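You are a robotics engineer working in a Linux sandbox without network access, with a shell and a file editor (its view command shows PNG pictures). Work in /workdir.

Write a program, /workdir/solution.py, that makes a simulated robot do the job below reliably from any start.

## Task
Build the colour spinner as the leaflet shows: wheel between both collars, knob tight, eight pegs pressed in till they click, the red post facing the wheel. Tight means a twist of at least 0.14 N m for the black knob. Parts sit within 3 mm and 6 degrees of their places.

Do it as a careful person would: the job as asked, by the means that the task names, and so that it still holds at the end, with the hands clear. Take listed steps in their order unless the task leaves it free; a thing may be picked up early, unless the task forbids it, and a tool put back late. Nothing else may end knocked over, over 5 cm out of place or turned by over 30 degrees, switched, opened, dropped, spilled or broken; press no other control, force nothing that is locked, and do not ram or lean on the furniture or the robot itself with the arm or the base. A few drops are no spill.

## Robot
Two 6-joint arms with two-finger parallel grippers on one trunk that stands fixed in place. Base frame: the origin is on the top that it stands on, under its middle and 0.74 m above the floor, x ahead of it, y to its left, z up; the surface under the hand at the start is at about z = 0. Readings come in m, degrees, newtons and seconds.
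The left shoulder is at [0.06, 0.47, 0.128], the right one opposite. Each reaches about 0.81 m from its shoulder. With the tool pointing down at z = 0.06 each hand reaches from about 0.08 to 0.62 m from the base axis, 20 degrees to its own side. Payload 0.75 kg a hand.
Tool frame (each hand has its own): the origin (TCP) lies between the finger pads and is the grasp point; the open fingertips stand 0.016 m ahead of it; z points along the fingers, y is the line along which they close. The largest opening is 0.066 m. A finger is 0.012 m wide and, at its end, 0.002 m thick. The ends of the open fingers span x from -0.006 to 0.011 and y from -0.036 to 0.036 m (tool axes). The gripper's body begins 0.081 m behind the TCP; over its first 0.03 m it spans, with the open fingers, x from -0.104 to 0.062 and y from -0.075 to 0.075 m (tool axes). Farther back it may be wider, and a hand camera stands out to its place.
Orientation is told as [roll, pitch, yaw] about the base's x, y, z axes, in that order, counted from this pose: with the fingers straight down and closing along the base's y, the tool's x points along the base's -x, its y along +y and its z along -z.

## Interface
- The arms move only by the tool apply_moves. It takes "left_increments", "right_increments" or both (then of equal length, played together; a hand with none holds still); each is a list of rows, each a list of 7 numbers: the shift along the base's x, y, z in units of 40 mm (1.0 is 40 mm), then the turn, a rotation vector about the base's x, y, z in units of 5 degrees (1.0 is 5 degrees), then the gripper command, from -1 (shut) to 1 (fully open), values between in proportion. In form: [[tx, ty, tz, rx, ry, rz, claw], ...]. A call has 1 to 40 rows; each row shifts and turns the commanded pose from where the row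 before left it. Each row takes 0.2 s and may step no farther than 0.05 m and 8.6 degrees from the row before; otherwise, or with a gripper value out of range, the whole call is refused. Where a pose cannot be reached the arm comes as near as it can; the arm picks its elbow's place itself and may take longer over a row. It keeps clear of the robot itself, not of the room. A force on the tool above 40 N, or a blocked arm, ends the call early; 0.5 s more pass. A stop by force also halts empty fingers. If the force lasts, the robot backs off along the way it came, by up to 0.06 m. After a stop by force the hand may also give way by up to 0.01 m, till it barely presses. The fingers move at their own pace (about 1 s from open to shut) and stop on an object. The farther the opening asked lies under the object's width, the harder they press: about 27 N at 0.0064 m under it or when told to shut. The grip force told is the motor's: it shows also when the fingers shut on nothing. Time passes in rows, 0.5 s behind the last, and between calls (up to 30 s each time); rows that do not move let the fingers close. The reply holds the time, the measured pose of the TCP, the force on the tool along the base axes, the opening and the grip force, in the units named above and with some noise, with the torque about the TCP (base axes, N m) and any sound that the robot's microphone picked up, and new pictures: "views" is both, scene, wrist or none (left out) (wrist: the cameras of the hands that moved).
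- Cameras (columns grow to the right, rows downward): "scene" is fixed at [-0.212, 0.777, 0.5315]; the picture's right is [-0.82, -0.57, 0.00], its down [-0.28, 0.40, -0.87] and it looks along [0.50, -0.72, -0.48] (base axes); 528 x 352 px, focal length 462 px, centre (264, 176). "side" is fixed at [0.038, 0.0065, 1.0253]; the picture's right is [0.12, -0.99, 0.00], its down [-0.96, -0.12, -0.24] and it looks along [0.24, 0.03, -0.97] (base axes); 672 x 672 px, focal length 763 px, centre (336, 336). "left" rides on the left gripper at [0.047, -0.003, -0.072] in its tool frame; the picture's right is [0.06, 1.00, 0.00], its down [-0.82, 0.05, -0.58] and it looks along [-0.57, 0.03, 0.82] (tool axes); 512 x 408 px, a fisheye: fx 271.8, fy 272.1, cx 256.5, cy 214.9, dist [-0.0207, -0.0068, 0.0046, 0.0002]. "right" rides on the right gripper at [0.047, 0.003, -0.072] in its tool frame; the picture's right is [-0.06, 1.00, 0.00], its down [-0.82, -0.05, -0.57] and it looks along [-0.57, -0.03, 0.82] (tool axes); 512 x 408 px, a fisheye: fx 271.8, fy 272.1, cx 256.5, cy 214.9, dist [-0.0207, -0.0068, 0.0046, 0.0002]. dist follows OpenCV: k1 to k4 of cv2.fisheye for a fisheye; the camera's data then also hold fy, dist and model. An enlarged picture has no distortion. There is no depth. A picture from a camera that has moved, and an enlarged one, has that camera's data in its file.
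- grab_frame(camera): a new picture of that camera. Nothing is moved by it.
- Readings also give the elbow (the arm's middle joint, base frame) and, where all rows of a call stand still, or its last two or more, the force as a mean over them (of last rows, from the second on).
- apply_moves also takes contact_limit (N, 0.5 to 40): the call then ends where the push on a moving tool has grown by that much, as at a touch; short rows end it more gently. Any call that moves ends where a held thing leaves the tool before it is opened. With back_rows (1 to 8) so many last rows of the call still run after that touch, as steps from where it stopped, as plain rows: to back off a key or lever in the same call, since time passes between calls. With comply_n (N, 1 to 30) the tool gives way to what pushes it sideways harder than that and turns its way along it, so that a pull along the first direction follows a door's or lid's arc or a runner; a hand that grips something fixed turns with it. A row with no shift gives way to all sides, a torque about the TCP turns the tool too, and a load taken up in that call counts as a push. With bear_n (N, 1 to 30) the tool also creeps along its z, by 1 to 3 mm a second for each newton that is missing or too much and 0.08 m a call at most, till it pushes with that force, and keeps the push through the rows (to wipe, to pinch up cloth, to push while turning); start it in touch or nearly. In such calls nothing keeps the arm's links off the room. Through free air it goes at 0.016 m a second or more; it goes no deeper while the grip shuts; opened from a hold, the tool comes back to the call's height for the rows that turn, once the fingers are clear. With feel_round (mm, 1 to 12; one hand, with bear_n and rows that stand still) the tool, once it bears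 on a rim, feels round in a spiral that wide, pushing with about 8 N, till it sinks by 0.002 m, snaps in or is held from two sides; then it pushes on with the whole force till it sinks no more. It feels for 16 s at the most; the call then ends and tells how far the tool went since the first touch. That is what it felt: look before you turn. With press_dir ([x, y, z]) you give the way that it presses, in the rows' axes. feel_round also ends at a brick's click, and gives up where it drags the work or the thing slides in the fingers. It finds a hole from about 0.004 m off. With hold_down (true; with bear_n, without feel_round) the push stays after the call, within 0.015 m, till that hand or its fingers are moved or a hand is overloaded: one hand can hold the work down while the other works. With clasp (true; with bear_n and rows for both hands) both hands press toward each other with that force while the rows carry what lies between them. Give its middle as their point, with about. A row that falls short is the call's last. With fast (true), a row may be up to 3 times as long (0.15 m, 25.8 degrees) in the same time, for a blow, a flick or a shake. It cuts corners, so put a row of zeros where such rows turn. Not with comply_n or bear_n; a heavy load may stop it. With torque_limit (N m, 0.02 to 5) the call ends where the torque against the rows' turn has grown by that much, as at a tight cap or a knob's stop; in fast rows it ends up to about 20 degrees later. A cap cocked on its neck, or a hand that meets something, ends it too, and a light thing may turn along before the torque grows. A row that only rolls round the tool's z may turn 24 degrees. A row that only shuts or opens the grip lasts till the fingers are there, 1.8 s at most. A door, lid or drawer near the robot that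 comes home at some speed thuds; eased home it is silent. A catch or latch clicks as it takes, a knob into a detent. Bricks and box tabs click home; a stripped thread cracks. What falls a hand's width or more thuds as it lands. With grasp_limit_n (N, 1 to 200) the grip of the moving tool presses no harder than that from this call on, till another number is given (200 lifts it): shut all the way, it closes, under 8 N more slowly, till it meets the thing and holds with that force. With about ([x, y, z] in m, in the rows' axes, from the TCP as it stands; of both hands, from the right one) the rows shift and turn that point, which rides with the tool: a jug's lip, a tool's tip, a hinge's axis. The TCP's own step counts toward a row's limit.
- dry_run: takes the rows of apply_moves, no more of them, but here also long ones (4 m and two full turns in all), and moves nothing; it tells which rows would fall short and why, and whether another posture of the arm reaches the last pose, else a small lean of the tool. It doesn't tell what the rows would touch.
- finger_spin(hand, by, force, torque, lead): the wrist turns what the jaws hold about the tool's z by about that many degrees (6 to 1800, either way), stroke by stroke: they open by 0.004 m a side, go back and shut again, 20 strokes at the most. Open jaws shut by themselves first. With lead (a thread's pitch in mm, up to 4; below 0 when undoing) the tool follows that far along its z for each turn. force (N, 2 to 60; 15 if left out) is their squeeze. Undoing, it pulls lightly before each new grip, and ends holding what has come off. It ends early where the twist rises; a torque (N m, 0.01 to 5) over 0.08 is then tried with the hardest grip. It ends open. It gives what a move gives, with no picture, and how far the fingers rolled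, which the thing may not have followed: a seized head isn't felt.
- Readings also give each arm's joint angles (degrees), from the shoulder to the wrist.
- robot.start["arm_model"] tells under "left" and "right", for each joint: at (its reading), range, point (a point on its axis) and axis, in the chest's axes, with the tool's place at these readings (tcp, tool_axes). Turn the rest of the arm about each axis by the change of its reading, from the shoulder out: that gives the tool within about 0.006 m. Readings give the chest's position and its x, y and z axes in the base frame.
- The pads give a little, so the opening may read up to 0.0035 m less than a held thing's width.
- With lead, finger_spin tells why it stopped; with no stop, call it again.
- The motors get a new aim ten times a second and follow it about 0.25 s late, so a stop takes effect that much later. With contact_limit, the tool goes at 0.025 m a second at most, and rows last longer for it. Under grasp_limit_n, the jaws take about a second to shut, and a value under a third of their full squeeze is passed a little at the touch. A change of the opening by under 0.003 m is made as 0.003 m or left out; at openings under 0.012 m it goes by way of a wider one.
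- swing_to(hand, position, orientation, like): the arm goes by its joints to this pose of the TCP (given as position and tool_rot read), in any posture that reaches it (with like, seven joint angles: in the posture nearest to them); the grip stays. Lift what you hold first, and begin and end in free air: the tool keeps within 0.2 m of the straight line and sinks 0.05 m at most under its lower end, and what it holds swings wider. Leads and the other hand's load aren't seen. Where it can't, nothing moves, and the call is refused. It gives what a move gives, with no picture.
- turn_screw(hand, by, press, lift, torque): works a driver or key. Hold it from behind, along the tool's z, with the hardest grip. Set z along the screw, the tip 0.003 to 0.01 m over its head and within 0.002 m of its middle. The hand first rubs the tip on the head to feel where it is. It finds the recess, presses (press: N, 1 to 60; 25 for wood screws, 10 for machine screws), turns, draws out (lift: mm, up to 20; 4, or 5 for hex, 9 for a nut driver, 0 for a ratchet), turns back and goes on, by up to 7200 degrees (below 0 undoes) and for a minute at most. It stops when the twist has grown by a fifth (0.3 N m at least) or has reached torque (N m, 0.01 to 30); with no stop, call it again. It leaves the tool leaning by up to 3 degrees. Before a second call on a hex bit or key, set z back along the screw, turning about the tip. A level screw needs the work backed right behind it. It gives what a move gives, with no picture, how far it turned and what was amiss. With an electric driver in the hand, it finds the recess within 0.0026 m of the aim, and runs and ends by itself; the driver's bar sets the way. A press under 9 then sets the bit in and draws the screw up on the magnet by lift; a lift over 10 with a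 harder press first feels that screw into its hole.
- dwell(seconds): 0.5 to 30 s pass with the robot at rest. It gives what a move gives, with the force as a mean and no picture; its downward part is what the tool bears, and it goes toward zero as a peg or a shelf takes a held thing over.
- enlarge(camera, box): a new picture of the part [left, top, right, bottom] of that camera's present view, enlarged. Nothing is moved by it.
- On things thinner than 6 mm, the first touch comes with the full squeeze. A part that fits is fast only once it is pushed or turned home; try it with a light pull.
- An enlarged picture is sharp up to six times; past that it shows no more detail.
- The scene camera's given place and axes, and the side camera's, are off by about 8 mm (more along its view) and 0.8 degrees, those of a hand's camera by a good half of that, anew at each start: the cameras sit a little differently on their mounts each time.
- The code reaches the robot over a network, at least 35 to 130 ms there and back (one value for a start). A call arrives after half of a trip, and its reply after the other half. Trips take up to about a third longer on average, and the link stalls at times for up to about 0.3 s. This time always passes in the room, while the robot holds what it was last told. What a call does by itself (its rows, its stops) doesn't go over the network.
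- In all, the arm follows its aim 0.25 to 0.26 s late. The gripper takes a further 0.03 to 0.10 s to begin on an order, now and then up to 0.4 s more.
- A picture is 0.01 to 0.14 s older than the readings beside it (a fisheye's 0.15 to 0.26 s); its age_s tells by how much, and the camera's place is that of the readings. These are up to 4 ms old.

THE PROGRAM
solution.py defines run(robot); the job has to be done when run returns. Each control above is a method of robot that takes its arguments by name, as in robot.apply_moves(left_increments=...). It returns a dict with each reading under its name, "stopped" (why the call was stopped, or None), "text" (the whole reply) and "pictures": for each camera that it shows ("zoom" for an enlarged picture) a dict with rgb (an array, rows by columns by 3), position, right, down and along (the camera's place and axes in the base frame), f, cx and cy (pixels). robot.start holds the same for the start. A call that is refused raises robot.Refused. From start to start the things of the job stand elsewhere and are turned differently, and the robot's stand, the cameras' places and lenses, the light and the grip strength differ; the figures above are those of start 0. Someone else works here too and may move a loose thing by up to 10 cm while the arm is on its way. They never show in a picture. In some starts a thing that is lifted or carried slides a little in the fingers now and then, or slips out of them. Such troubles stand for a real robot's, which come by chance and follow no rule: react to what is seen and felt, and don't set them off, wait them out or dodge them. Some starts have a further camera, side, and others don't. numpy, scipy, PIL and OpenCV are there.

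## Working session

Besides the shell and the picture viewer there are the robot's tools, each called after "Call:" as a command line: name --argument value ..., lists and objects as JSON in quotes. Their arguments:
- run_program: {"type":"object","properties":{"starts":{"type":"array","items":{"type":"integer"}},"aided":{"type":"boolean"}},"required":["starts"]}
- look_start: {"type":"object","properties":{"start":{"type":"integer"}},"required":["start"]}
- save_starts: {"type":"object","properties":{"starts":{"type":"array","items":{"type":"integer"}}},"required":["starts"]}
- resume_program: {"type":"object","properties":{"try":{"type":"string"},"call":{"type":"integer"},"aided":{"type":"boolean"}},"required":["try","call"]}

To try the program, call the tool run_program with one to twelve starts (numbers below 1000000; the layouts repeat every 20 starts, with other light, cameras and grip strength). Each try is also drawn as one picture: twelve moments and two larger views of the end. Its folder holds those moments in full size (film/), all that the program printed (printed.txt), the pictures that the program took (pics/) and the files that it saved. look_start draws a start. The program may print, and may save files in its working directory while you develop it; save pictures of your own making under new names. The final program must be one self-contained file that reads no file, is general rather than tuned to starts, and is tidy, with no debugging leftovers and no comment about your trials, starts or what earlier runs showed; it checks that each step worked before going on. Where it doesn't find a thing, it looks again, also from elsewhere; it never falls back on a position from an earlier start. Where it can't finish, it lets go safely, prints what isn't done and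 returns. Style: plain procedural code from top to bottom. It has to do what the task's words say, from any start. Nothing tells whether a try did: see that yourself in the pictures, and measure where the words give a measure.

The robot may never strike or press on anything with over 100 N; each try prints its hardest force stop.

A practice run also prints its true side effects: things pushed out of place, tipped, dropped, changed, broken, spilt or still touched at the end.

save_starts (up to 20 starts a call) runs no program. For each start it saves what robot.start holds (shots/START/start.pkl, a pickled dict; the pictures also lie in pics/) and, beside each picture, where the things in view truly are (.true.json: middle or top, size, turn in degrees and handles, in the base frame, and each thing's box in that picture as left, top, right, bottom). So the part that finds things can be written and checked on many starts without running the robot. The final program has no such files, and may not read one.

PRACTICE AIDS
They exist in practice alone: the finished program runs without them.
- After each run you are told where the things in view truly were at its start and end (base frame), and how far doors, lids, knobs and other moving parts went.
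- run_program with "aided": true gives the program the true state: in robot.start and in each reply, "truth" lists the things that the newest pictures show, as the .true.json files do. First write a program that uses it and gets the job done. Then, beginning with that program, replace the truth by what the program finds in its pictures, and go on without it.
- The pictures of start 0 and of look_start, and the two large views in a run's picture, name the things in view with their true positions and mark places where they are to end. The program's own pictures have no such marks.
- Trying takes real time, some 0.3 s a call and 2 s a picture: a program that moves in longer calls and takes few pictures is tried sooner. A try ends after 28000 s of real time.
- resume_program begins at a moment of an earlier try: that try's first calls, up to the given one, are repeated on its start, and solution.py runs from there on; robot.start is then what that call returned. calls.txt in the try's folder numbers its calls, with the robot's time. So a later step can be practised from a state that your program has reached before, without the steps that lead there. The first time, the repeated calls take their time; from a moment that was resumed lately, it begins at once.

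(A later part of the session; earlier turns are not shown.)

```bash
cd /workdir && cat src/a_geometry.py src/b_edges.py
```

```text
"""Builds the colour spinner: collar, wheel, collar, knob, eight pegs, red post.

Lengths are in metres and angles in radians; a pose is a 4 x 4 matrix.
"""
import cv2
import numpy as np
from scipy.spatial.transform import Rotation

DEG = np.pi / 180
UP = np.array([0.0, 0.0, 1.0])
inv = np.linalg.inv
norm = np.linalg.norm


# ---------------------------------------------------------------- poses

def pose(shift=(0, 0, 0), turn=(0, 0, 0)):
    """The pose with this position and this rotation vector."""
    result = np.eye(4)
    result[:3, :3] = cv2.Rodrigues(np.array(turn, float))[0]
    result[:3, 3] = shift
    return result


def flat(x, y, z=0.0, yaw=0.0):
    """The pose of something that stands upright."""
    return pose((x, y, z), (0, 0, yaw))


def twist(six):
    return pose(six[:3], six[3:])


def untwist(frame):
    return np.r_[frame[:3, 3], Rotation.from_matrix(frame[:3, :3]).as_rotvec()]


def carry(frame, points):
    return np.asarray(points, float) @ frame[:3, :3].T + frame[:3, 3]


def heading(vector):
    return np.arctan2(vector[1], vector[0])


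def wrap(angle, period=2 * np.pi):
    return (angle + period / 2) % period - period / 2


def unit(vectors):
    return vectors / (norm(vectors, axis=-1, keepdims=True) + 1e-12)


# ---------------------------------------------------------------- the arms' geometry

SHOULDER = {'left': np.array([0.06, 0.47, 0.128]), 'right': np.array([0.06, -0.47, 0.128])}
UPPER_ARM, ELBOW_OFFSET, FOREARM, HAND = 0.3, 0.05955, 0.3, 0.1997
FLANGE = pose((HAND, 0, 0), (0, 90 * DEG, 0))
FINGERS_DOWN = pose(turn=(0, np.pi, 0))


def forward(side, q):
    """The tool's pose at these joint angles."""
    return (pose(SHOULDER[side], (0, 0, q[0])) @ pose(turn=(0, q[1], 0))
            @ pose((ELBOW_OFFSET, 0, UPPER_ARM), (0, q[2] - 90 * DEG, 0))
            @ pose((FOREARM, 0, 0), (q[3], 0, 0)) @ pose(turn=(0, q[4], 0))
            @ pose(turn=(q[5], 0, 0)) @ FLANGE)


def wrist_offset(side, tool):
    return tool[:3, 3] - HAND * tool[:3, 2] - SHOULDER[side]


def joints(side, tool):
    """The joint angles, elbow up, that bring the tool to this pose."""
    wrist = wrist_offset(side, tool)
    upper, span = np.hypot(UPPER_ARM, ELBOW_OFFSET), norm(wrist)
    crook = np.arctan2(ELBOW_OFFSET, UPPER_ARM)
    lift = np.arccos(np.clip((upper**2 + span**2 - FOREARM**2) / (2 * upper * span), -1, 1))
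    bend = np.arccos(np.clip((span**2 - upper**2 - FOREARM**2) / (2 * upper * FOREARM), -1, 1))
    q = [heading(wrist), np.arccos(wrist[2] / span) - lift - crook, bend + crook]
    rest = inv(flat(0, 0, 0, q[0]) @ pose(turn=(0, q[1] + q[2] - 90 * DEG, 0))) @ tool @ inv(FLANGE)
    return np.r_[q, np.arctan2(rest[1, 0], -rest[2, 0]), np.arccos(np.clip(rest[0, 0], -1, 1)),
                 np.arctan2(rest[0, 1], rest[0, 2])]


def tool_reading(reply, side):
    turn = Rotation.from_euler('xyz', reply[side + '_tool_rot'], degrees=True).as_rotvec()
    return pose(reply[side + '_position'], turn) @ FINGERS_DOWN


# ---------------------------------------------------------------- pictures and edges

def prepared(picture):
    """A picture with its camera's told pose and the colour layers that the searches use."""
    shot = dict(picture)
    shot['told'] = np.eye(4)
    shot['told'][:3, :3] = Rotation.from_matrix(
        np.array([picture['right'], picture['down'], picture['along']]).T).as_matrix()
    shot['told'][:3, 3] = picture['position']
    rgb = picture['rgb'].astype(np.float32)
    shot['plain'] = rgb * np.float32(100 / np.percentile(rgb[:200, 100:400], 75))
    red, green, blue = np.log(cv2.GaussianBlur(shot['plain'], (0, 0), 1) + 6).transpose(2, 0, 1)
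    shot['tints'] = np.dstack([blue - red, red + blue - 2 * green, green])
    rows, columns = np.indices(red.shape)
    shot['free'] = np.hypot(columns - shot['cx'], rows - shot['cy']) < 284
    return shot


def project(shot, points):
    """Pixels of points that are given in the fisheye camera's frame."""
    radius = np.hypot(points[:, 0], points[:, 1]) + 1e-12
    angle = np.arctan2(radius, points[:, 2])
    scale = angle * np.polyval([*shot['dist'][::-1], 1], angle**2) / radius
    return points[:, :2] * scale[:, None] * [shot['f'], shot['fy']] + [shot['cx'], shot['cy']]


def sample(image, pixels):
    pixels = pixels.astype(np.float32)
    return cv2.remap(image, pixels[..., 0], pixels[..., 1], cv2.INTER_LINEAR,
                     borderMode=cv2.BORDER_REPLICATE)


def in_view(shot, pixels):
    """Which pixels lie in the picture and are not covered by the fingers."""
    height, width = shot['free'].shape
    column, row = np.moveaxis(np.round(pixels).astype(int), -1, 0)
    inside = (column > 2) & (row > 2) & (column < width - 3) & (row < height - 3)
    return inside & shot['free'][np.clip(row, 0, height - 1), np.clip(column, 0, width - 1)]


def find_edges(shot, pixels, normals, reach, tint):
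    """How far along each normal the nearest strong edge lies, and its strength.

    Wide searches go by the step in the tints; where `tint` is given, only by steps of that kind.
    """
    wide = reach > 3
    pitch = max(0.5, reach / 8)
    steps = np.arange(-reach / pitch - 4, reach / pitch + 4.1) * pitch
    along = normals[:, ::-1] * [-1, 1]
    profiles = sum(sample(shot['tints' if wide else 'plain'],
                          (pixels + k * 2 * pitch * along)[:, None] + steps[:, None] * normals[:, None])
                   for k in (-1, 0, 1)) / 3
    rise = (profiles[:, :-4] + profiles[:, 1:-3] - profiles[:, 3:-1] - profiles[:, 4:]) / 2
    if not wide:
        strength = norm(rise, axis=2)
    elif tint is None:
        strength = norm(rise * [100, 100, 60], axis=2)
    else:
        strength = np.clip(rise @ tint, 0, None) * 100
    steps, index = steps[2:-2], np.arange(len(pixels))
    best = np.argmax(strength * np.exp(-0.5 * (steps / reach)**2), axis=1)
    for _ in range(3):
        best = np.clip(best, 1, len(steps) - 2)
        best += np.argmax([strength[index, best + k] for k in (-1, 0, 1)], axis=0) - 1
    peaked = (best > 0) & (best < len(steps) - 1)
    best = np.clip(best, 1, len(steps) - 2)
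    before, peak, after = (strength[index, best + k] for k in (-1, 0, 1))
    fraction = 0.5 * (before - after) / np.minimum(before - 2 * peak + after, -1e-6)
    return steps[best] + pitch * np.clip(fraction, -1, 1), peak * peaked


def fit_outline(shot, outline, seen, doubt, reaches, tint=None, start=None):
    """Moves a thing's outline onto the picture's edges.

    `seen` is the thing's expected pose in the camera's frame and `doubt` the covariance of that
    pose, as a twist in the thing's own frame. Returns the twist that fits, its covariance, the
    share of the outline in view that lies on an edge, and how many points do.
    """
    shift = np.zeros(6) if start is None else np.array(start, float)
    prior = inv(doubt)
    for reach in reaches:
        frame = seen @ twist(shift)
        points, tangents = outline(inv(frame)[:3, 3])
        pixels = project(shot, carry(frame, points))
        normals = unit(project(shot, carry(frame, points + 1e-4 * tangents)) - pixels)[:, ::-1] * [-1, 1]
        offsets, strength = find_edges(shot, pixels, normals, reach, tint)
        visible = in_view(shot, pixels) & in_view(shot, pixels + offsets[:, None] * normals)
        trust = visible * np.clip((strength - 4) / 12, 0, 1)
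        slopes = np.stack([((project(shot, carry(seen @ twist(shift + step), points)) - pixels)
                            * normals).sum(1) / 1e-5 for step in 1e-5 * np.eye(6)], axis=1)
        change = np.zeros(6)
        for width in np.array([4, 2, 1.4, 1, 1]) * max(0.35, reach / 6):
            weights = trust / (1 + ((offsets - slopes @ change) / width)**2) / (3 * width)**2
            information = prior + slopes.T @ (weights[:, None] * slopes)
            change = np.linalg.solve(information, slopes.T @ (weights * offsets) - prior @ shift)
        shift += change
    hits = (trust > 0.25) & (abs(offsets - slopes @ change) < 0.9)
    DEBUG and DEBUG(shot, seen @ twist(shift), points, visible, hits)  #DEV
    return shift, inv(information), hits.sum() / max(visible.sum(), 1), hits.sum()


def line(start, end, count):
    start, end = np.array(start, float), np.array(end, float)
    shares = (np.arange(count) + 0.5) / count
    return start + shares[:, None] * (end - start), np.tile(unit(end - start), (count, 1))


def circle(centre, radius, count, first=0.0, last=2 * np.pi):
    angles = first + (last - first) * (np.arange(count) + 0.5) / count
    cos, sin, zero = np.cos(angles), np.sin(angles), np.zeros(count)
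    return centre + radius * np.c_[cos, sin, zero], np.c_[-sin, cos, zero]


def rectangle(centre, length, width, count):
    corners = centre + np.array([[1, 1, 0], [-1, 1, 0], [-1, -1, 0], [1, -1, 0]]) * [length, width, 0] / 2
    return joined([line(corners[k - 1], corners[k], count) for k in range(4)])


def joined(outlines):
    return tuple(np.vstack(column) for column in zip(*outlines))


def lathe(*profile, sides=36):
    """Points on a round body, from pairs of height and radius."""
    return np.vstack([circle((0, 0, height), radius, sides)[0] for height, radius in profile])


def block(length, width, bottom, top):
    return np.array([[x * length / 2, y * width / 2, z] for x in (-1, 1) for y in (-1, 1) for z in (bottom, top)])


def silhouette(body, eye, count):
    """The outline of a convex body as seen from the eye, anticlockwise."""
    rays = body - eye
    ahead = unit(rays.mean(0))
    across = unit(np.cross(ahead, [0.3, 0.5, 0.1]))
    plane = rays @ np.c_[np.cross(ahead, across), across] / (rays @ ahead)[:, None]
    first = cv2.convexHull(np.float32(plane * 1000), returnPoints=False)[:, 0]
    second = np.roll(first, -1)
    lengths = norm(plane[second] - plane[first], axis=1)
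    marks = (np.arange(count) + 0.5) / count * lengths.sum()
    k = np.searchsorted(np.cumsum(lengths), marks)
    edges = body[second[k]] - body[first[k]]
    return body[second[k]] - ((np.cumsum(lengths)[k] - marks) / lengths[k])[:, None] * edges, unit(edges)


def silhouettes(bodies, eye, count):
    """The outline of several convex bodies together."""
    outlines, kept = [silhouette(body, eye, count) for body in bodies], []
    for points, tangents in outlines:
        outside = np.ones(count, bool)
        for rim, way in outlines:
            if rim is not points:
                outside &= ((points - eye) @ unit(np.cross(rim - eye, way)).T).max(1) > 0.0003
        kept.append((points[outside], tangents[outside]))
    return joined(kept)
```

```bash
cd /workdir && cat src/c_shapes.py src/d_motion.py
```

```text
# ---------------------------------------------------------------- shapes
# Each thing's frame lies in the middle of the face that it stands on, with z up.

BOARD_SIZE, BOARD_TOP = (0.22, 0.17), 0.014
PEG_PLACES = [np.array([x, y, BOARD_TOP]) for x in (0.0675, 0.0225, -0.0225, -0.0675) for y in (-0.058, -0.010)]
POST_PLACE = np.array([-0.087, 0.050, BOARD_TOP])

BASE_SIZE, BASE_TOP = (0.23, 0.19), 0.024
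SPINDLE = np.array([-0.015, 0, 0])
SOCKET = np.array([0.093, 0, BASE_TOP])
STUD_TIP = 0.091

WHEEL_RADIUS, DISC, HUB_RADIUS, HUB_TOP = 0.085, 0.0105, 0.016, 0.032
HOLE_RING, HOLE_RADIUS, SECTOR_RADIUS = 0.0693, 0.00345, 0.063
SECTORS = np.array([(40, 80, 190), (215, 210, 205), (45, 135, 65), (215, 115, 40),
                    (115, 55, 160), (45, 45, 45), (175, 35, 35), (215, 180, 35)], float)
TRAY_FLOOR = 0.006

PEG_BODY = lathe((0, 0.0065), (0.0175, 0.0065), (0.0188, 0.0056), (0.0196, 0.0035), (0.02, 0.0005))
STUD = lathe((0.079, 0.005), (0.080, 0.005), (0.090, 0.0027), (0.091, 0.0017)) + SPINDLE

# A finger's edges at no opening: along the inner face, across the tip, along the back.
FINGER = np.array([[-22.9, 6.2, -45], [-0.6, 0, 16], [7.4, 0, 16], [9.2, 1.86, 16], [14.3, 13.4, -10]]) / 1000


def finger_outline(opening):
    edges = []
    for sign in (-1, 1):
        root, low, high, corner, back = (FINGER + [0, opening / 2, 0]) * [1, sign, 1]
        for start, end, count, trim in ((root, low, 24, 0.05), (low, high, 8, 0.2), (corner, back, 16, 0.08)):
            points, tangents = line(start + trim * (end - start), end - trim * (end - start), count)
            edges.append((points, -sign * tangents))
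    return joined(edges)


def finger_patches(opening):
    """Polygons in the tool's frame that cover the two fingers as the hand's camera sees them."""
    corners = np.array([[-31, 8, -68], *(FINGER * 1000), [20, 13, -20], [27, 32, -25], [20, 70, -68]]) / 1000
    rim = joined([line(corners[k - 1], corners[k], 12) for k in range(len(corners))])[0]
    return [(rim + [0, opening / 2, 0]) * [1, sign, 1] for sign in (-1, 1)]


def board_outline(eye):
    return silhouette(block(*BOARD_SIZE, 0, BOARD_TOP), eye, 140)


def pegs_outline(eye):
    return joined([board_outline(eye)] + [silhouette(PEG_BODY + place, eye, 16) for place in PEG_PLACES])


def base_outline(eye):
    return rectangle(BASE_TOP * UP, *BASE_SIZE, 40)


def base_details(eye):
    return joined([base_outline(eye), rectangle(SOCKET, 0.0155, 0.0155, 5), silhouette(STUD, eye, 24)])


def hole(number):
    return np.array([HOLE_RING * np.cos(number * 45 * DEG), HOLE_RING * np.sin(number * 45 * DEG), DISC])


def spokes(aside):
    """The straight borders of the coloured sectors, each shifted sideways by these lengths."""
    return [line(*carry(flat(0, 0, DISC, k * 45 * DEG), [(0.024, shift, 0), (0.061, shift, 0)]), 5)
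            for k in range(8) for shift in aside]


WHEEL_ARCS = [circle(DISC * UP, SECTOR_RADIUS, 10, (45 * k + 4) * DEG, (45 * k + 41) * DEG) for k in range(8)]
WHEEL_OUTLINE = joined(WHEEL_ARCS + spokes([0]) + [circle(DISC * UP, WHEEL_RADIUS, 50)])
WHEEL_DETAILS = joined(WHEEL_ARCS + [circle(hole(k), HOLE_RADIUS, 16) for k in range(8)])
WHEEL_DISC = lathe((0, WHEEL_RADIUS), (DISC, WHEEL_RADIUS), sides=72)


def wheel_outline(eye):
    return WHEEL_OUTLINE


def wheel_details(eye):
    return joined([WHEEL_DETAILS, silhouette(WHEEL_DISC, eye, 80)])


def slab_pattern(size, tint):
    """What a rectangle that stands out by this tint looks like from above."""
    def pattern(x, y):
        depth = np.minimum(size[0] / 2 - abs(x), size[1] / 2 - abs(y))
        return (np.clip(depth / 0.006, -1, 1) * (abs(depth) < 0.018))[..., None] * tint, abs(depth) < 0.018
    return pattern


def wheel_pattern(x, y):
    red, green, blue = np.log(SECTORS[(np.arctan2(y, x) // (45 * DEG)).astype(int) % 8]).transpose(2, 0, 1)
    return (np.dstack([blue - red, red + blue - 2 * green, 0 * red]),
            (np.hypot(x, y) > 0.025) & (np.hypot(x, y) < SECTOR_RADIUS))


TEAL, WALNUT = np.array([1.0, 0, 0]), np.array([0, 2.0, 0])
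BIG = {
    'board': dict(pattern=slab_pattern(BOARD_SIZE, TEAL), face=BOARD_TOP, tint=TEAL,
                  outline=board_outline, details=pegs_outline),
    'base': dict(pattern=slab_pattern(BASE_SIZE, WALNUT), face=BASE_TOP, tint=WALNUT,
                 outline=base_outline, details=base_details),
    'wheel': dict(pattern=wheel_pattern, face=DISC, tint=None,
                  outline=wheel_outline, details=wheel_details),
}


def top_view(shot, height, centre, half, pitch):
    """Where the points of a level square fall in the picture, and the points themselves."""
    ticks = np.arange(-round(half / pitch), round(half / pitch) + 1) * pitch
    points = np.stack([*np.meshgrid(centre[0] + ticks, centre[1] + ticks),
                       np.full((len(ticks),) * 2, height)], axis=-1)
    return project(shot, carry(inv(camera(shot)), points.reshape(-1, 3))).reshape(len(ticks), -1, 2), points


def search(shot, name, floor, centre, half):
    """The likeliest poses of the board, the base or the wheel near a point, best first."""
    pitch, size = 0.004, 0.172
    pixels, points = top_view(shot, floor + BIG[name]['face'], centre, half + size, pitch)
    valid = np.float32(in_view(shot, pixels))[..., None]
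    view = sample(shot['tints'], pixels)
    if name != 'wheel':
        usual = np.median(view[valid[..., 0] > 0], axis=0)
        view = np.clip(view, usual - [0.2, 0.2, 1], usual + [0.8, 0.3, 1]).astype(np.float32)
    filled = cv2.GaussianBlur(view * valid, (0, 0), 4) / (cv2.GaussianBlur(valid, (0, 0), 4)[..., None] + 1e-9)
    view = np.where(valid > 0, view, filled)
    margin = round(size / pitch)
    x, y = np.meshgrid(*[np.arange(-margin, margin + 1) * pitch] * 2)
    yaws, scores = np.arange(0, 360, 6) * DEG, []
    for yaw in yaws:
        values, area = BIG[name]['pattern'](x * np.cos(yaw) + y * np.sin(yaw), y * np.cos(yaw) - x * np.sin(yaw))
        template = np.float32((values - values[area].mean(0)) * area[..., None])
        scores.append(cv2.matchTemplate(view, template, cv2.TM_CCORR))
    scores, found = np.array(scores), []
    for _ in range(4):
        k, row, column = np.unravel_index(np.argmax(scores), scores.shape)
        found.append(flat(*points[row + margin, column + margin, :2], floor, yaws[k]))
        scores[abs(wrap(yaws - yaws[k])) < 20 * DEG, max(row - 6, 0):row + 7, max(column - 6, 0):column + 7] = -np.inf
    return found


# ---------------------------------------------------------------- what the program knows

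FULL_OPENING = 0.066
STIFFNESS = np.array([43, 260, 330, 15, 70, 15])  # of the joints, in N m per radian
BLOCKS = {'left': np.arange(0, 12), 'right': np.arange(12, 24),
          'board': np.arange(24, 30), 'base': np.arange(30, 36), 'wheel': np.arange(36, 42)}
ARM_DOUBT = np.r_[np.array([1, 0.5, 0.5, 2.2, 1.5, 2.5]) * DEG, [0.0006] * 3, [0.3 * DEG] * 3]

job = {}     # the robot, and the covariance of the arms' errors and the things' poses
arms = {}    # for each arm its readings, its commanded pose and its calibration
things = {}  # poses of the board, the base and the wheel


class Trouble(Exception):
    """Something did not go as planned."""


def require(condition, otherwise):
    if not condition:
        raise Trouble(otherwise)


def begin(robot):
    job.update(robot=robot, doubt=np.diag(np.r_[ARM_DOUBT, ARM_DOUBT, np.zeros(18)]**2))
    things.clear()
    for side in SHOULDER:
        arms[side] = dict(command=tool_reading(robot.start, side), asked=FULL_OPENING, error=np.zeros(12),
                          bias=np.zeros(6), way=np.zeros(6), mount=None, held=None, aim_known=False)
    note(robot.start)


def note(reply):
    job['snapped'] = job.get('snapped') or 'snap' in reply['text'] or 'click' in reply['text']
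    for side, arm in arms.items():
        arm.update(reading=tool_reading(reply, side), opening=reply[side + '_grip_width'],
                   squeeze=reply[side + '_grip_force'], angles=list(reply[side + '_joint angles']),
                   force=np.array(reply[side + '_contact_force']), moment=np.array(reply[side + '_moment']))
    return reply


def true_pose(side, reading=None, error=None):
    """Where the tool truly is: the joints' readings are off by constant angles."""
    reading = arms[side]['reading'] if reading is None else reading
    error = arms[side]['error'] if error is None else error
    return forward(side, joints(side, reading) + error[:6]) @ twist(error[6:])


def wanted_joints(side, tool):
    """The readings of the joints when the tool is truly at this pose."""
    error = arms[side]['error']
    return joints(side, tool @ inv(twist(error[6:]))) - error[:6]


# ---------------------------------------------------------------- moving

def slack(q):
    """How far gravity pulls each joint off its aim, and how far friction holds it back."""
    elbow = ELBOW_OFFSET * np.cos(q[1]) + UPPER_ARM * np.sin(q[1])
    forearm = FOREARM * np.sin(q[1] + q[2])
    sag = np.array([0, 3.0 * elbow + 2.0 * forearm, 2.1 * forearm, 0, 0, 0])
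    return sag * DEG, np.array([0.27, 0.42 + 1.4 * max(elbow, 0), 0.5, 0.17, 0.17, 0.3]) * DEG


def give(side, q, force):
    """How far the joints' aims have to lead for the fingertips to press down with this force."""
    heights = [carry(forward(side, q + step), PINCH)[2] for step in np.vstack([np.zeros(6), 1e-5 * np.eye(6)])]
    return -force * (heights[1:] - heights[0]) / 1e-5 / STIFFNESS


def rows_to(side, goal):
    """Rows that take the commanded pose to a goal, in the whole steps that the robot counts in."""
    arm, rows = arms[side], []
    while not rows or count > 1:
        shift = goal[:3, 3] - arm['command'][:3, 3]
        turn = untwist(goal @ inv(arm['command']))[3:] / DEG
        count = int(max(norm(shift) / 0.048, norm(turn) / 8.3)) + 1
        shift, turn = np.round(shift / count, 4), np.round(turn / count, 2)
        place = arm['command'][:3, 3] + shift
        arm['command'] = pose(turn=turn * DEG) @ arm['command']
        arm['command'][:3, 3] = place
        rows.append([*(shift / 0.04).tolist(), *(turn / 5).tolist(), float(2 * arm['asked'] / FULL_OPENING - 1)])
    return rows


def keep_lead(side):
    """Takes the joints' present lead for granted, so that joints that need not move stay still."""
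    arm = arms[side]
    q = joints(side, arm['reading'])
    sag, friction = slack(q)
    arm['bias'] = joints(side, arm['command']) - q + sag - arm['way'] * friction


def lose_aim(side):
    """After a stop or a call that steers by itself, the commanded pose is only roughly known."""
    arms[side].update(command=arms[side]['reading'], aim_known=False)


def regain_aim(side):
    """Sets the commanded pose anew. The hand has to be in free air."""
    arm = arms[side]
    if not arm['aim_known']:
        aim = raised(arm['reading'], 0.01)
        angles = Rotation.from_matrix((aim @ FINGERS_DOWN)[:3, :3]).as_euler('xyz', degrees=True).round(1)
        note(job['robot'].swing_to(hand=side, position=aim[:3, 3].tolist(), orientation=angles.tolist(), like=arm['angles']))
        arm.update(command=aim, aim_known=True)


def move(side, *legs, opening=None, rest=0, push=None, **options):
    """Moves the tool through true poses, each given with the length of its steps.

    The aims lead the joints by their sag and friction. What is still missing at the end of a
    move through free air is remembered and made up for in the next ones.
    """
    arm = arms[side]
    arm['asked'] = arm['asked'] if opening is None else opening
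    q, rows, free = joints(side, arm['reading']), [], push is None
    first = q
    for goal, step in legs:
        target = wanted_joints(side, goal)
        origin, start, end = q, forward(side, q)[:3, 3], forward(side, target)[:3, 3]
        count = int(max(norm(end - start), 0.25 * abs(target - q).max()) / step) + 1
        for share in np.arange(1, count + 1) / count:
            between = forward(side, origin + share * (target - origin))
            between[:3, 3] = start + share * (end - start)
            before, q = q, joints(side, between)
            arm['way'] = np.where(abs(q - before) * count > 0.05 * DEG, np.sign(q - before), arm['way'])
            if push:
                arm['way'][1:3] = 1
            sag, friction = slack(q)
            rows += rows_to(side, forward(side, q - sag + arm['way'] * friction + arm['bias'] + give(side, q, push or 0)))
    rows += rows_to(side, arm['command']) * rest
    while rows:
        part, rows = rows[:40], rows[40:]
        wanted = {key: value for key, value in options.items() if key != 'views' or not rows}
        reply = note(job['robot'].apply_moves(**{side + '_increments': part}, **wanted))
        if reply['stopped']:
            LOG('STOP', reply['stopped'], SOUND(reply))  #DEV
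            lose_aim(side)
            require(not free, f'the {side} arm was stopped')
            return reply
    if free and legs and arm['aim_known']:
        if norm((arm['reading'] - forward(side, q))[:3, 3]) > 0.025:
            LOG('SHORT', reply['text'])  #DEV
            lose_aim(side)
            raise Trouble(f'the {side} arm fell short')
        if legs[-1][1] < FAST:
            arm['bias'] += 0.5 * np.clip(q - joints(side, arm['reading']), -DEG, DEG)
    LOG('  move', side[0], reply['clock'], true_pose(side)[:3, 3] * 1000, 'miss', (arm['reading'] - forward(side, q))[:3, 3] * 1000, (joints(side, arm['reading']) - q) / DEG, 'dq', (q - first) / DEG, 'F', arm['force'], 'M', arm['moment'] * 100, 'lead', (joints(side, arm['command']) - joints(side, arm['reading']) + slack(q)[0]) / DEG, 'w', arm['opening'], arm['squeeze'], SOUND(reply))  #DEV
    return reply


def grasp_pose(point, yaw, lean=0.0):
    """The tool's pose with its fingertips at a point, leaning so that they point along `yaw`."""
    return flat(*point, yaw) @ pose(turn=(0, -lean, 0)) @ FINGERS_DOWN @ pose(-PINCH)


def raised(frame, height):
    return flat(0, 0, height) @ frame


PINCH = np.array([0.004, 0, 0.016])
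FAST, SLOW = 0.03, 0.004
```

```bash
cd /workdir && cat src/e_seeing.py src/f_parts.py devhead.py
```

```text
# ---------------------------------------------------------------- seeing

def calibrate_fingers(side, shot):
    """Finds the camera's place on the hand from the fingers in its picture."""
    arm = arms[side]
    seen = inv(shot['told']) @ arm['reading']
    outline = finger_outline(arm['opening'])
    fits = [fit_outline(shot, lambda eye: outline, seen, np.diag([0.005] * 3 + [0.004] * 3)**2,
                        (20, 14, 9, 5, 3, 2), -UP, (x, y, 0, 0, 0, 0))
            for x in (-0.008, -0.003, 0.003, 0.008) for y in (-0.006, 0, 0.006)]
    shift, _, share, _ = max(fits, key=lambda fit: fit[3])
    shot.pop('marks', 0)  #DEV
    LOG('fingers', side, shift[:3] * 1000, share)  #DEV
    if share > 0.88:
        arm['mount'] = inv(seen @ twist(shift))


def camera(shot):
    """Where the camera was when it took this picture."""
    return true_pose(shot['side'], shot['reading']) @ arms[shot['side']]['mount']


def cover(shot, points, margin=3):
    """Marks the polygon with these corners, given in the camera's frame, as hidden."""
    mask = cv2.fillPoly(np.zeros(shot['free'].shape, np.uint8), [np.int32(project(shot, points))], 1)
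    shot['free'] = shot['free'] & (cv2.dilate(mask, np.ones((2 * margin + 1,) * 2)) == 0)


def cover_body(shot, points):
    """Marks what a convex body with these points, given in the base frame, hides."""
    seen = carry(inv(camera(shot)), points)
    cover(shot, seen[cv2.convexHull(np.float32(project(shot, seen)), returnPoints=False)[:, 0]], 2)


def look(side, *legs, opening=None):
    """Moves, lets the arm come to rest and returns its camera's picture."""
    arm = arms[side]
    reply = move(side, *legs, opening=opening, rest=3, views='wrist')
    shot = prepared(reply['pictures'][side])
    KEEP(side, shot)  #DEV
    if arm['mount'] is None:
        calibrate_fingers(side, shot)
        if arm['mount'] is None:
            return None
    shot.update(side=side, reading=arm['reading'])
    for patch in finger_patches(arm['opening']):
        cover(shot, carry(inv(arm['mount']), patch))
    return shot


def loosen(name, sideways, turn, height=0.0, tilt=0.0):
    """Widens the doubt about a thing's pose."""
    index = BLOCKS[name]
    job['doubt'][index, index] += np.array([sideways, sideways, height, tilt, tilt, turn])**2


def forget(name):
    job['doubt'][BLOCKS[name], :] = job['doubt'][:, BLOCKS[name]] = 0
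    loosen(name, 0.01, 4 * DEG, 0.001, 0.15 * DEG)


def measure(shot, name, guess, reaches):
    """Fits the board, the base or the wheel, and relates the fit to all that is in doubt."""
    side, arm, shape = shot['side'], arms[shot['side']], BIG[name]
    seen = inv(camera(shot)) @ guess
    slopes = np.zeros((6, len(job['doubt'])))
    slopes[:, BLOCKS[name]] = np.eye(6)
    for column, step in zip(BLOCKS[side], 1e-4 * np.eye(12)):
        shifted = true_pose(side, shot['reading'], arm['error'] + step) @ arm['mount']
        slopes[:, column] = untwist(inv(shifted @ seen) @ guess) / 1e-4
    doubt = slopes @ job['doubt'] @ slopes.T + np.diag([0.0003] * 3 + [0.1 * DEG] * 3)**2
    start = fit_outline(shot, shape['outline'], seen, doubt, reaches, shape['tint'])[0]
    shift, left, share, hits = fit_outline(shot, shape['details'], seen, doubt, (4, 3, 2, 2), None, start)
    return dict(guess=guess, shift=shift, doubt=doubt, left=left, slopes=slopes, share=share, hits=hits)


def adopt(shot, name, fit):
    """Lets a fit correct the thing's pose and the arm's calibration."""
    gain = job['doubt'] @ fit['slopes'].T @ inv(fit['doubt'])
    change = gain @ fit['shift']
    job['doubt'] -= gain @ (fit['doubt'] - fit['left']) @ gain.T
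    things[name] = fit['guess']
    for key in things:
        things[key] = things[key] @ twist(change[BLOCKS[key]])
    for side, arm in arms.items():
        arm['error'] = arm['error'] + change[BLOCKS[side]]
    LOG('see', name, '%.2f' % fit['share'], fit['hits'], fit['shift'][:3] * 1000, fit['shift'][3:] / DEG, 'at', things[name][:3, 3] * 1000, '%.1f' % (heading(things[name][:, 0]) / DEG), 'err', arms[shot['side']]['error'][:6] / DEG)  #DEV


def socket_darkness(shot, frame):
    """How much darker the picture is at the base's socket than around it."""
    spots = np.vstack([circle(SOCKET, 0.003, 8)[0], circle(SOCKET, 0.016, 8)[0]])
    pixels = project(shot, carry(inv(camera(shot)) @ frame, spots))
    brightness = sample(shot['tints'], pixels[None])[0, :, 2]
    return (np.median(brightness[8:]) - np.median(brightness[:8])) * in_view(shot, pixels[:8]).all()


def track(shot, name):
    """Looks for a thing where it was last seen."""
    fit = measure(shot, name, things[name], (9, 5))
    good = fit['share'] > 0.55 and fit['hits'] > 30
    if good:
        adopt(shot, name, fit)
    else:
        LOG('lost', name, fit['share'], fit['hits'])  #DEV
    return good


def discover(shot, name, floor, centre, half):
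    """Looks for a thing anywhere near a point."""
    before = job['doubt'].copy()
    forget(name)
    fits = [measure(shot, name, guess, (20, 14, 9, 5)) for guess in search(shot, name, floor, centre, half)]
    if name == 'base':
        fits = [fit for fit in fits if socket_darkness(shot, fit['guess'] @ twist(fit['shift'])) > 0.4]
    fits = [fit for fit in fits if fit['share'] > 0.75 and fit['hits'] > 100]
    if fits:
        adopt(shot, name, max(fits, key=lambda fit: fit['hits']))
    else:
        job['doubt'] = before
        LOG('not found', name)  #DEV
    return bool(fits)


# ---------------------------------------------------------------- the small parts

SHAFT = np.vstack([block(0.0138, 0.0126, -0.01, 0.072), block(0.0126, 0.0138, -0.01, 0.072)])
POINTER = np.array([[x, y, z] for z in (0.0645, 0.072)
                    for x, y in ((0, -0.007), (0, 0.007), (0.022, -0.007), (0.022, 0.007), (0.042, 0))])

# bodies: convex pieces; rings: round edges seen from above, as height and radius; grip: where the
# fingertips go; colour: the range of its tints; tint: how it stands out; face: the height of what
# shows in that colour; area: of that from above.
PARTS = {
    'collar': dict(bodies=[lathe((0, 0.012), (0.012, 0.012))], rings=[(0.012, 0.0054), (0.012, 0.012)],
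                   lean=20, width=0.024, grip=(0, 0, 0.0065), colour=[(-3, -3, 3), (-1.1, -0.62, 7)],
                   tint=np.array([-0.6, -0.6, 0]), face=0.012, area=3.6e-4),
    'knob': dict(bodies=[lathe((0, 0.009), (0.013, 0.009)),
                         lathe((0.0125, 0.016), (0.025, 0.016), (0.027, 0.008), sides=10)], rings=[],
                 lean=0, width=0.031, grip=(-0.004, 0, 0.005), colour=[(-0.35, -0.2, 0), (0.2, 0.2, 4.1)],
                 tint=-UP, face=0.021, area=8e-4),
    'peg': dict(bodies=[PEG_BODY, lathe((0, 0.0033), (-0.0062, 0.0033), (-0.008, 0.0021))], rings=[],
                lean=25, width=0.013, grip=(0, 0, 0.005), colour=[(-0.3, -0.16, 4.7), (0.2, 0.2, 7)],
                tint=UP, face=0.015, area=1.8e-4),
    'post': dict(bodies=[SHAFT, POINTER], rings=[],
                 lean=20, width=0.014, grip=(0, 0, 0.05), colour=[(-3, 0.55, 0), (0.2, 4, 7)],
                 tint=np.array([0, 0.8, 0]), face=0.05, area=9e-4),
    'wheel': dict(bodies=[WHEEL_DISC],
                  lean=0, width=0.032, grip=(-0.002, 0, DISC + 0.005)),
}


def part_outline(kind, sunk=-1.0):
    """A part's outline; what lies below the height `sunk` is hidden in a hole."""
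    if kind == 'wheel':
        return wheel_details
    bodies = [np.maximum(body, [-1, -1, sunk]) for body in PARTS[kind]['bodies'] if body[:, 2].max() > sunk]
    rings = [circle(height * UP, radius, 16) for height, radius in PARTS[kind]['rings']]
    return lambda eye: joined([silhouettes(bodies, eye, 48)] + rings)


def relief(points, margin=0.0):
    """The height of the table, the board, the base or the wheel under these points."""
    heights = np.zeros(np.shape(points)[:-1])
    for name, size, top in (('board', BOARD_SIZE, BOARD_TOP), ('base', BASE_SIZE, BASE_TOP)):
        inside = (abs(carry(inv(things[name]), points)[..., :2]) < np.array(size) / 2 + margin).all(-1)
        heights = np.where(inside, things[name][2, 3] + top, heights)
    inside = norm((points - things['wheel'][:3, 3])[..., :2], axis=-1) < WHEEL_RADIUS + margin
    return np.where(inside, things['wheel'][2, 3] + DISC, heights)


def support(point):
    """Which of the big things lies under a point, if any."""
    height = relief(point)
    return next((name for name, top in (('wheel', DISC), ('base', BASE_TOP), ('board', BOARD_TOP))
                 if abs(things[name][2, 3] + top - height) < 1e-6), None)


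def fit_standing(shot, kind, guess, doubt, rise=0.0007):
    """Fits an upright part within about `doubt` of a pose. Returns its pose and how well it fits."""
    seen = inv(camera(shot)) @ guess
    reach = 1.5 * doubt * shot['f'] / norm(seen[:3, 3])
    turn = {'knob': 15 * DEG, 'post': 5 * DEG}.get(kind, 0.001)
    spread = np.diag([doubt, doubt, rise, 0.5 * DEG, 0.5 * DEG, turn])**2
    outline = part_outline(kind, sunk=0)
    start = fit_outline(shot, outline, seen, spread, [size for size in (20, 14, 9) if size < reach] + [5],
                        PARTS[kind]['tint'])[0]
    shift, _, share, hits = fit_outline(shot, outline, seen, spread, (3, 2, 2), None, start)
    found = guess @ twist(shift)
    return flat(*found[:3, 3], heading(found[:, 0])), share * (hits > 20)


def coloured(shot, kind, frame):
    """The share of a part's outline, drawn in a little, that shows the part's colour."""
    seen, points = inv(camera(shot)) @ frame, []
    for body in PARTS[kind]['bodies']:
        rim = silhouette(np.maximum(body, [-1, -1, 0]), inv(seen)[:3, 3], 24)[0]
        points += [0.7 * rim + 0.3 * rim.mean(0)] * int(body[:, 2].max() > 0)
    pixels = project(shot, carry(seen, np.vstack(points)))
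    return (cv2.inRange(sample(shot['tints'], pixels[None]), *PARTS[kind]['colour'])[0] > 0).mean()


def blobs(shot, kind, centre, half):
    """The places near a point where the picture shows a patch of this part's colour and size."""
    shape, eye = PARTS[kind], camera(shot)[:3, 3]
    pixels, points = top_view(shot, BOARD_TOP + shape['face'], centre, half, 0.001)
    mask = cv2.inRange(sample(shot['tints'], pixels), *shape['colour']) * in_view(shot, pixels)
    count, labels, stats, _ = cv2.connectedComponentsWithStats(cv2.morphologyEx(mask, cv2.MORPH_OPEN, np.ones((3, 3))))
    places = []
    for k in range(1, count):
        if 0.25 < stats[k, cv2.CC_STAT_AREA] * 1e-6 / shape['area'] < 4:
            ray = points[labels == k].mean(0) - eye
            floor = relief(eye + ray)
            places.append(eye + ray * (floor + shape['face'] - eye[2]) / ray[2] - shape['face'] * UP)
    return places


def spot(shot, kind, centre, half):
    """The poses of all upright parts of this kind that the picture shows near a point."""
    if kind == 'post':
        guesses = [things['board'] @ flat(*POST_PLACE, k * 90 * DEG) for k in range(4)]
    else:
        guesses = [flat(*place, yaw) for place in blobs(shot, kind, centre, half)
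                   for yaw in ((0, 18 * DEG) if kind == 'knob' else (0,))]
    found = []
    for frame, share in sorted((fit_standing(shot, kind, guess, 0.005) for guess in guesses), key=lambda fit: -fit[1]):
        if share > 0.6 and all(norm((frame - other)[:3, 3]) > 0.01 for other in found):
            LOG('   spot', kind, frame[:3, 3] * 1000, '%.0f %.2f' % (heading(frame[:, 0]) / DEG, share))  #DEV
            found.append(frame)
    return found


import pickle, time  #DEV
np.set_printoptions(precision=1, suppress=True, linewidth=250)  #DEV
SHOTS = []  #DEV
def LOG(*a):  #DEV
    with open('log.txt', 'a') as f: print(*[np.round(x, 2) if isinstance(x, np.ndarray) and abs(x).max() < 2 else x for x in a], file=f)  #DEV
def SOUND(reply):  #DEV
    return ' | '.join(l for l in reply['text'].split('\n') if not l.startswith(('left', 'right', 'chest', 'clock', 'hardest', 'stops so')))[:300]  #DEV
def DEBUG(shot, frame, points, visible, hits):  #DEV
    shot.setdefault('marks', []).append((project(shot, carry(frame, points)), visible, hits))  #DEV
def FLUSH():  #DEV
    if SHOTS and SHOTS[-1]:  #DEV
        shot = SHOTS[-1]; SHOTS[-1] = None  #DEV
        pickle.dump({k: v for k, v in shot.items() if k not in ('plain', 'tints', 'rgb', 'free')} | {'png': cv2.imencode('.png', shot['rgb'][:, :, ::-1])[1]}, open('shot%03d.pkl' % len(SHOTS), 'wb'))  #DEV
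def KEEP(side, shot):  #DEV
    import copy  #DEV
    FLUSH(); SHOTS.append(shot); LOG('SHOT', len(SHOTS), side)  #DEV
    shot['job'] = copy.deepcopy({k: v for k, v in job.items() if k != 'robot'})  #DEV
    shot['state'] = copy.deepcopy((side, job['doubt'], arms, things))  #DEV
class COUNTED:  #DEV
    def __init__(self, robot, n=0): self.robot, self.n, self.start, self.Refused = robot, n, robot.start, robot.Refused  #DEV
    def __getattr__(self, name):  #DEV
        self.n += 1  #DEV
        def call(**k):  #DEV
            r = getattr(self.robot, name)(**k)  #DEV
            with open('replies.pkl', 'ab') as f: pickle.dump((self.n, name, {a: b for a, b in k.items() if 'incre' not in a}, {s: (a['command'], a['aim_known'], a['way']) for s, a in arms.items()}, {a: b for a, b in r.items() if a != 'pictures'}), f)  #DEV
            return r  #DEV
        return call  #DEV
def CHECK(name):  #DEV
    LOG('CHECK', name, 'call', job['robot'].n)  #DEV
    pickle.dump(({k: v for k, v in job.items() if k != 'robot'}, arms, things, job['robot'].n), open('state%03d.pkl' % job['robot'].n, 'wb'))  #DEV
def RESTORE(robot):  #DEV
    import base64  #DEV
    j, a, t, n = pickle.loads(base64.b64decode(STATE)); job.update(j, robot=COUNTED(robot, n)); arms.update(a); things.update(t)  #DEV
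def TRUTH(side, name):  #DEV
    if 'truth' in job['robot'].start:  #DEV
        for t in job['robot'].grab_frame(camera=side).get('truth', []):  #DEV
            if any(n in t['name'] for n in ([name] if isinstance(name, str) else name)) and (name != 'peg' or t['centre'][2] > 0.03): LOG('   TRUTH', t['name'], t['centre'], t['yaw'], t['tilt'])  #DEV
```

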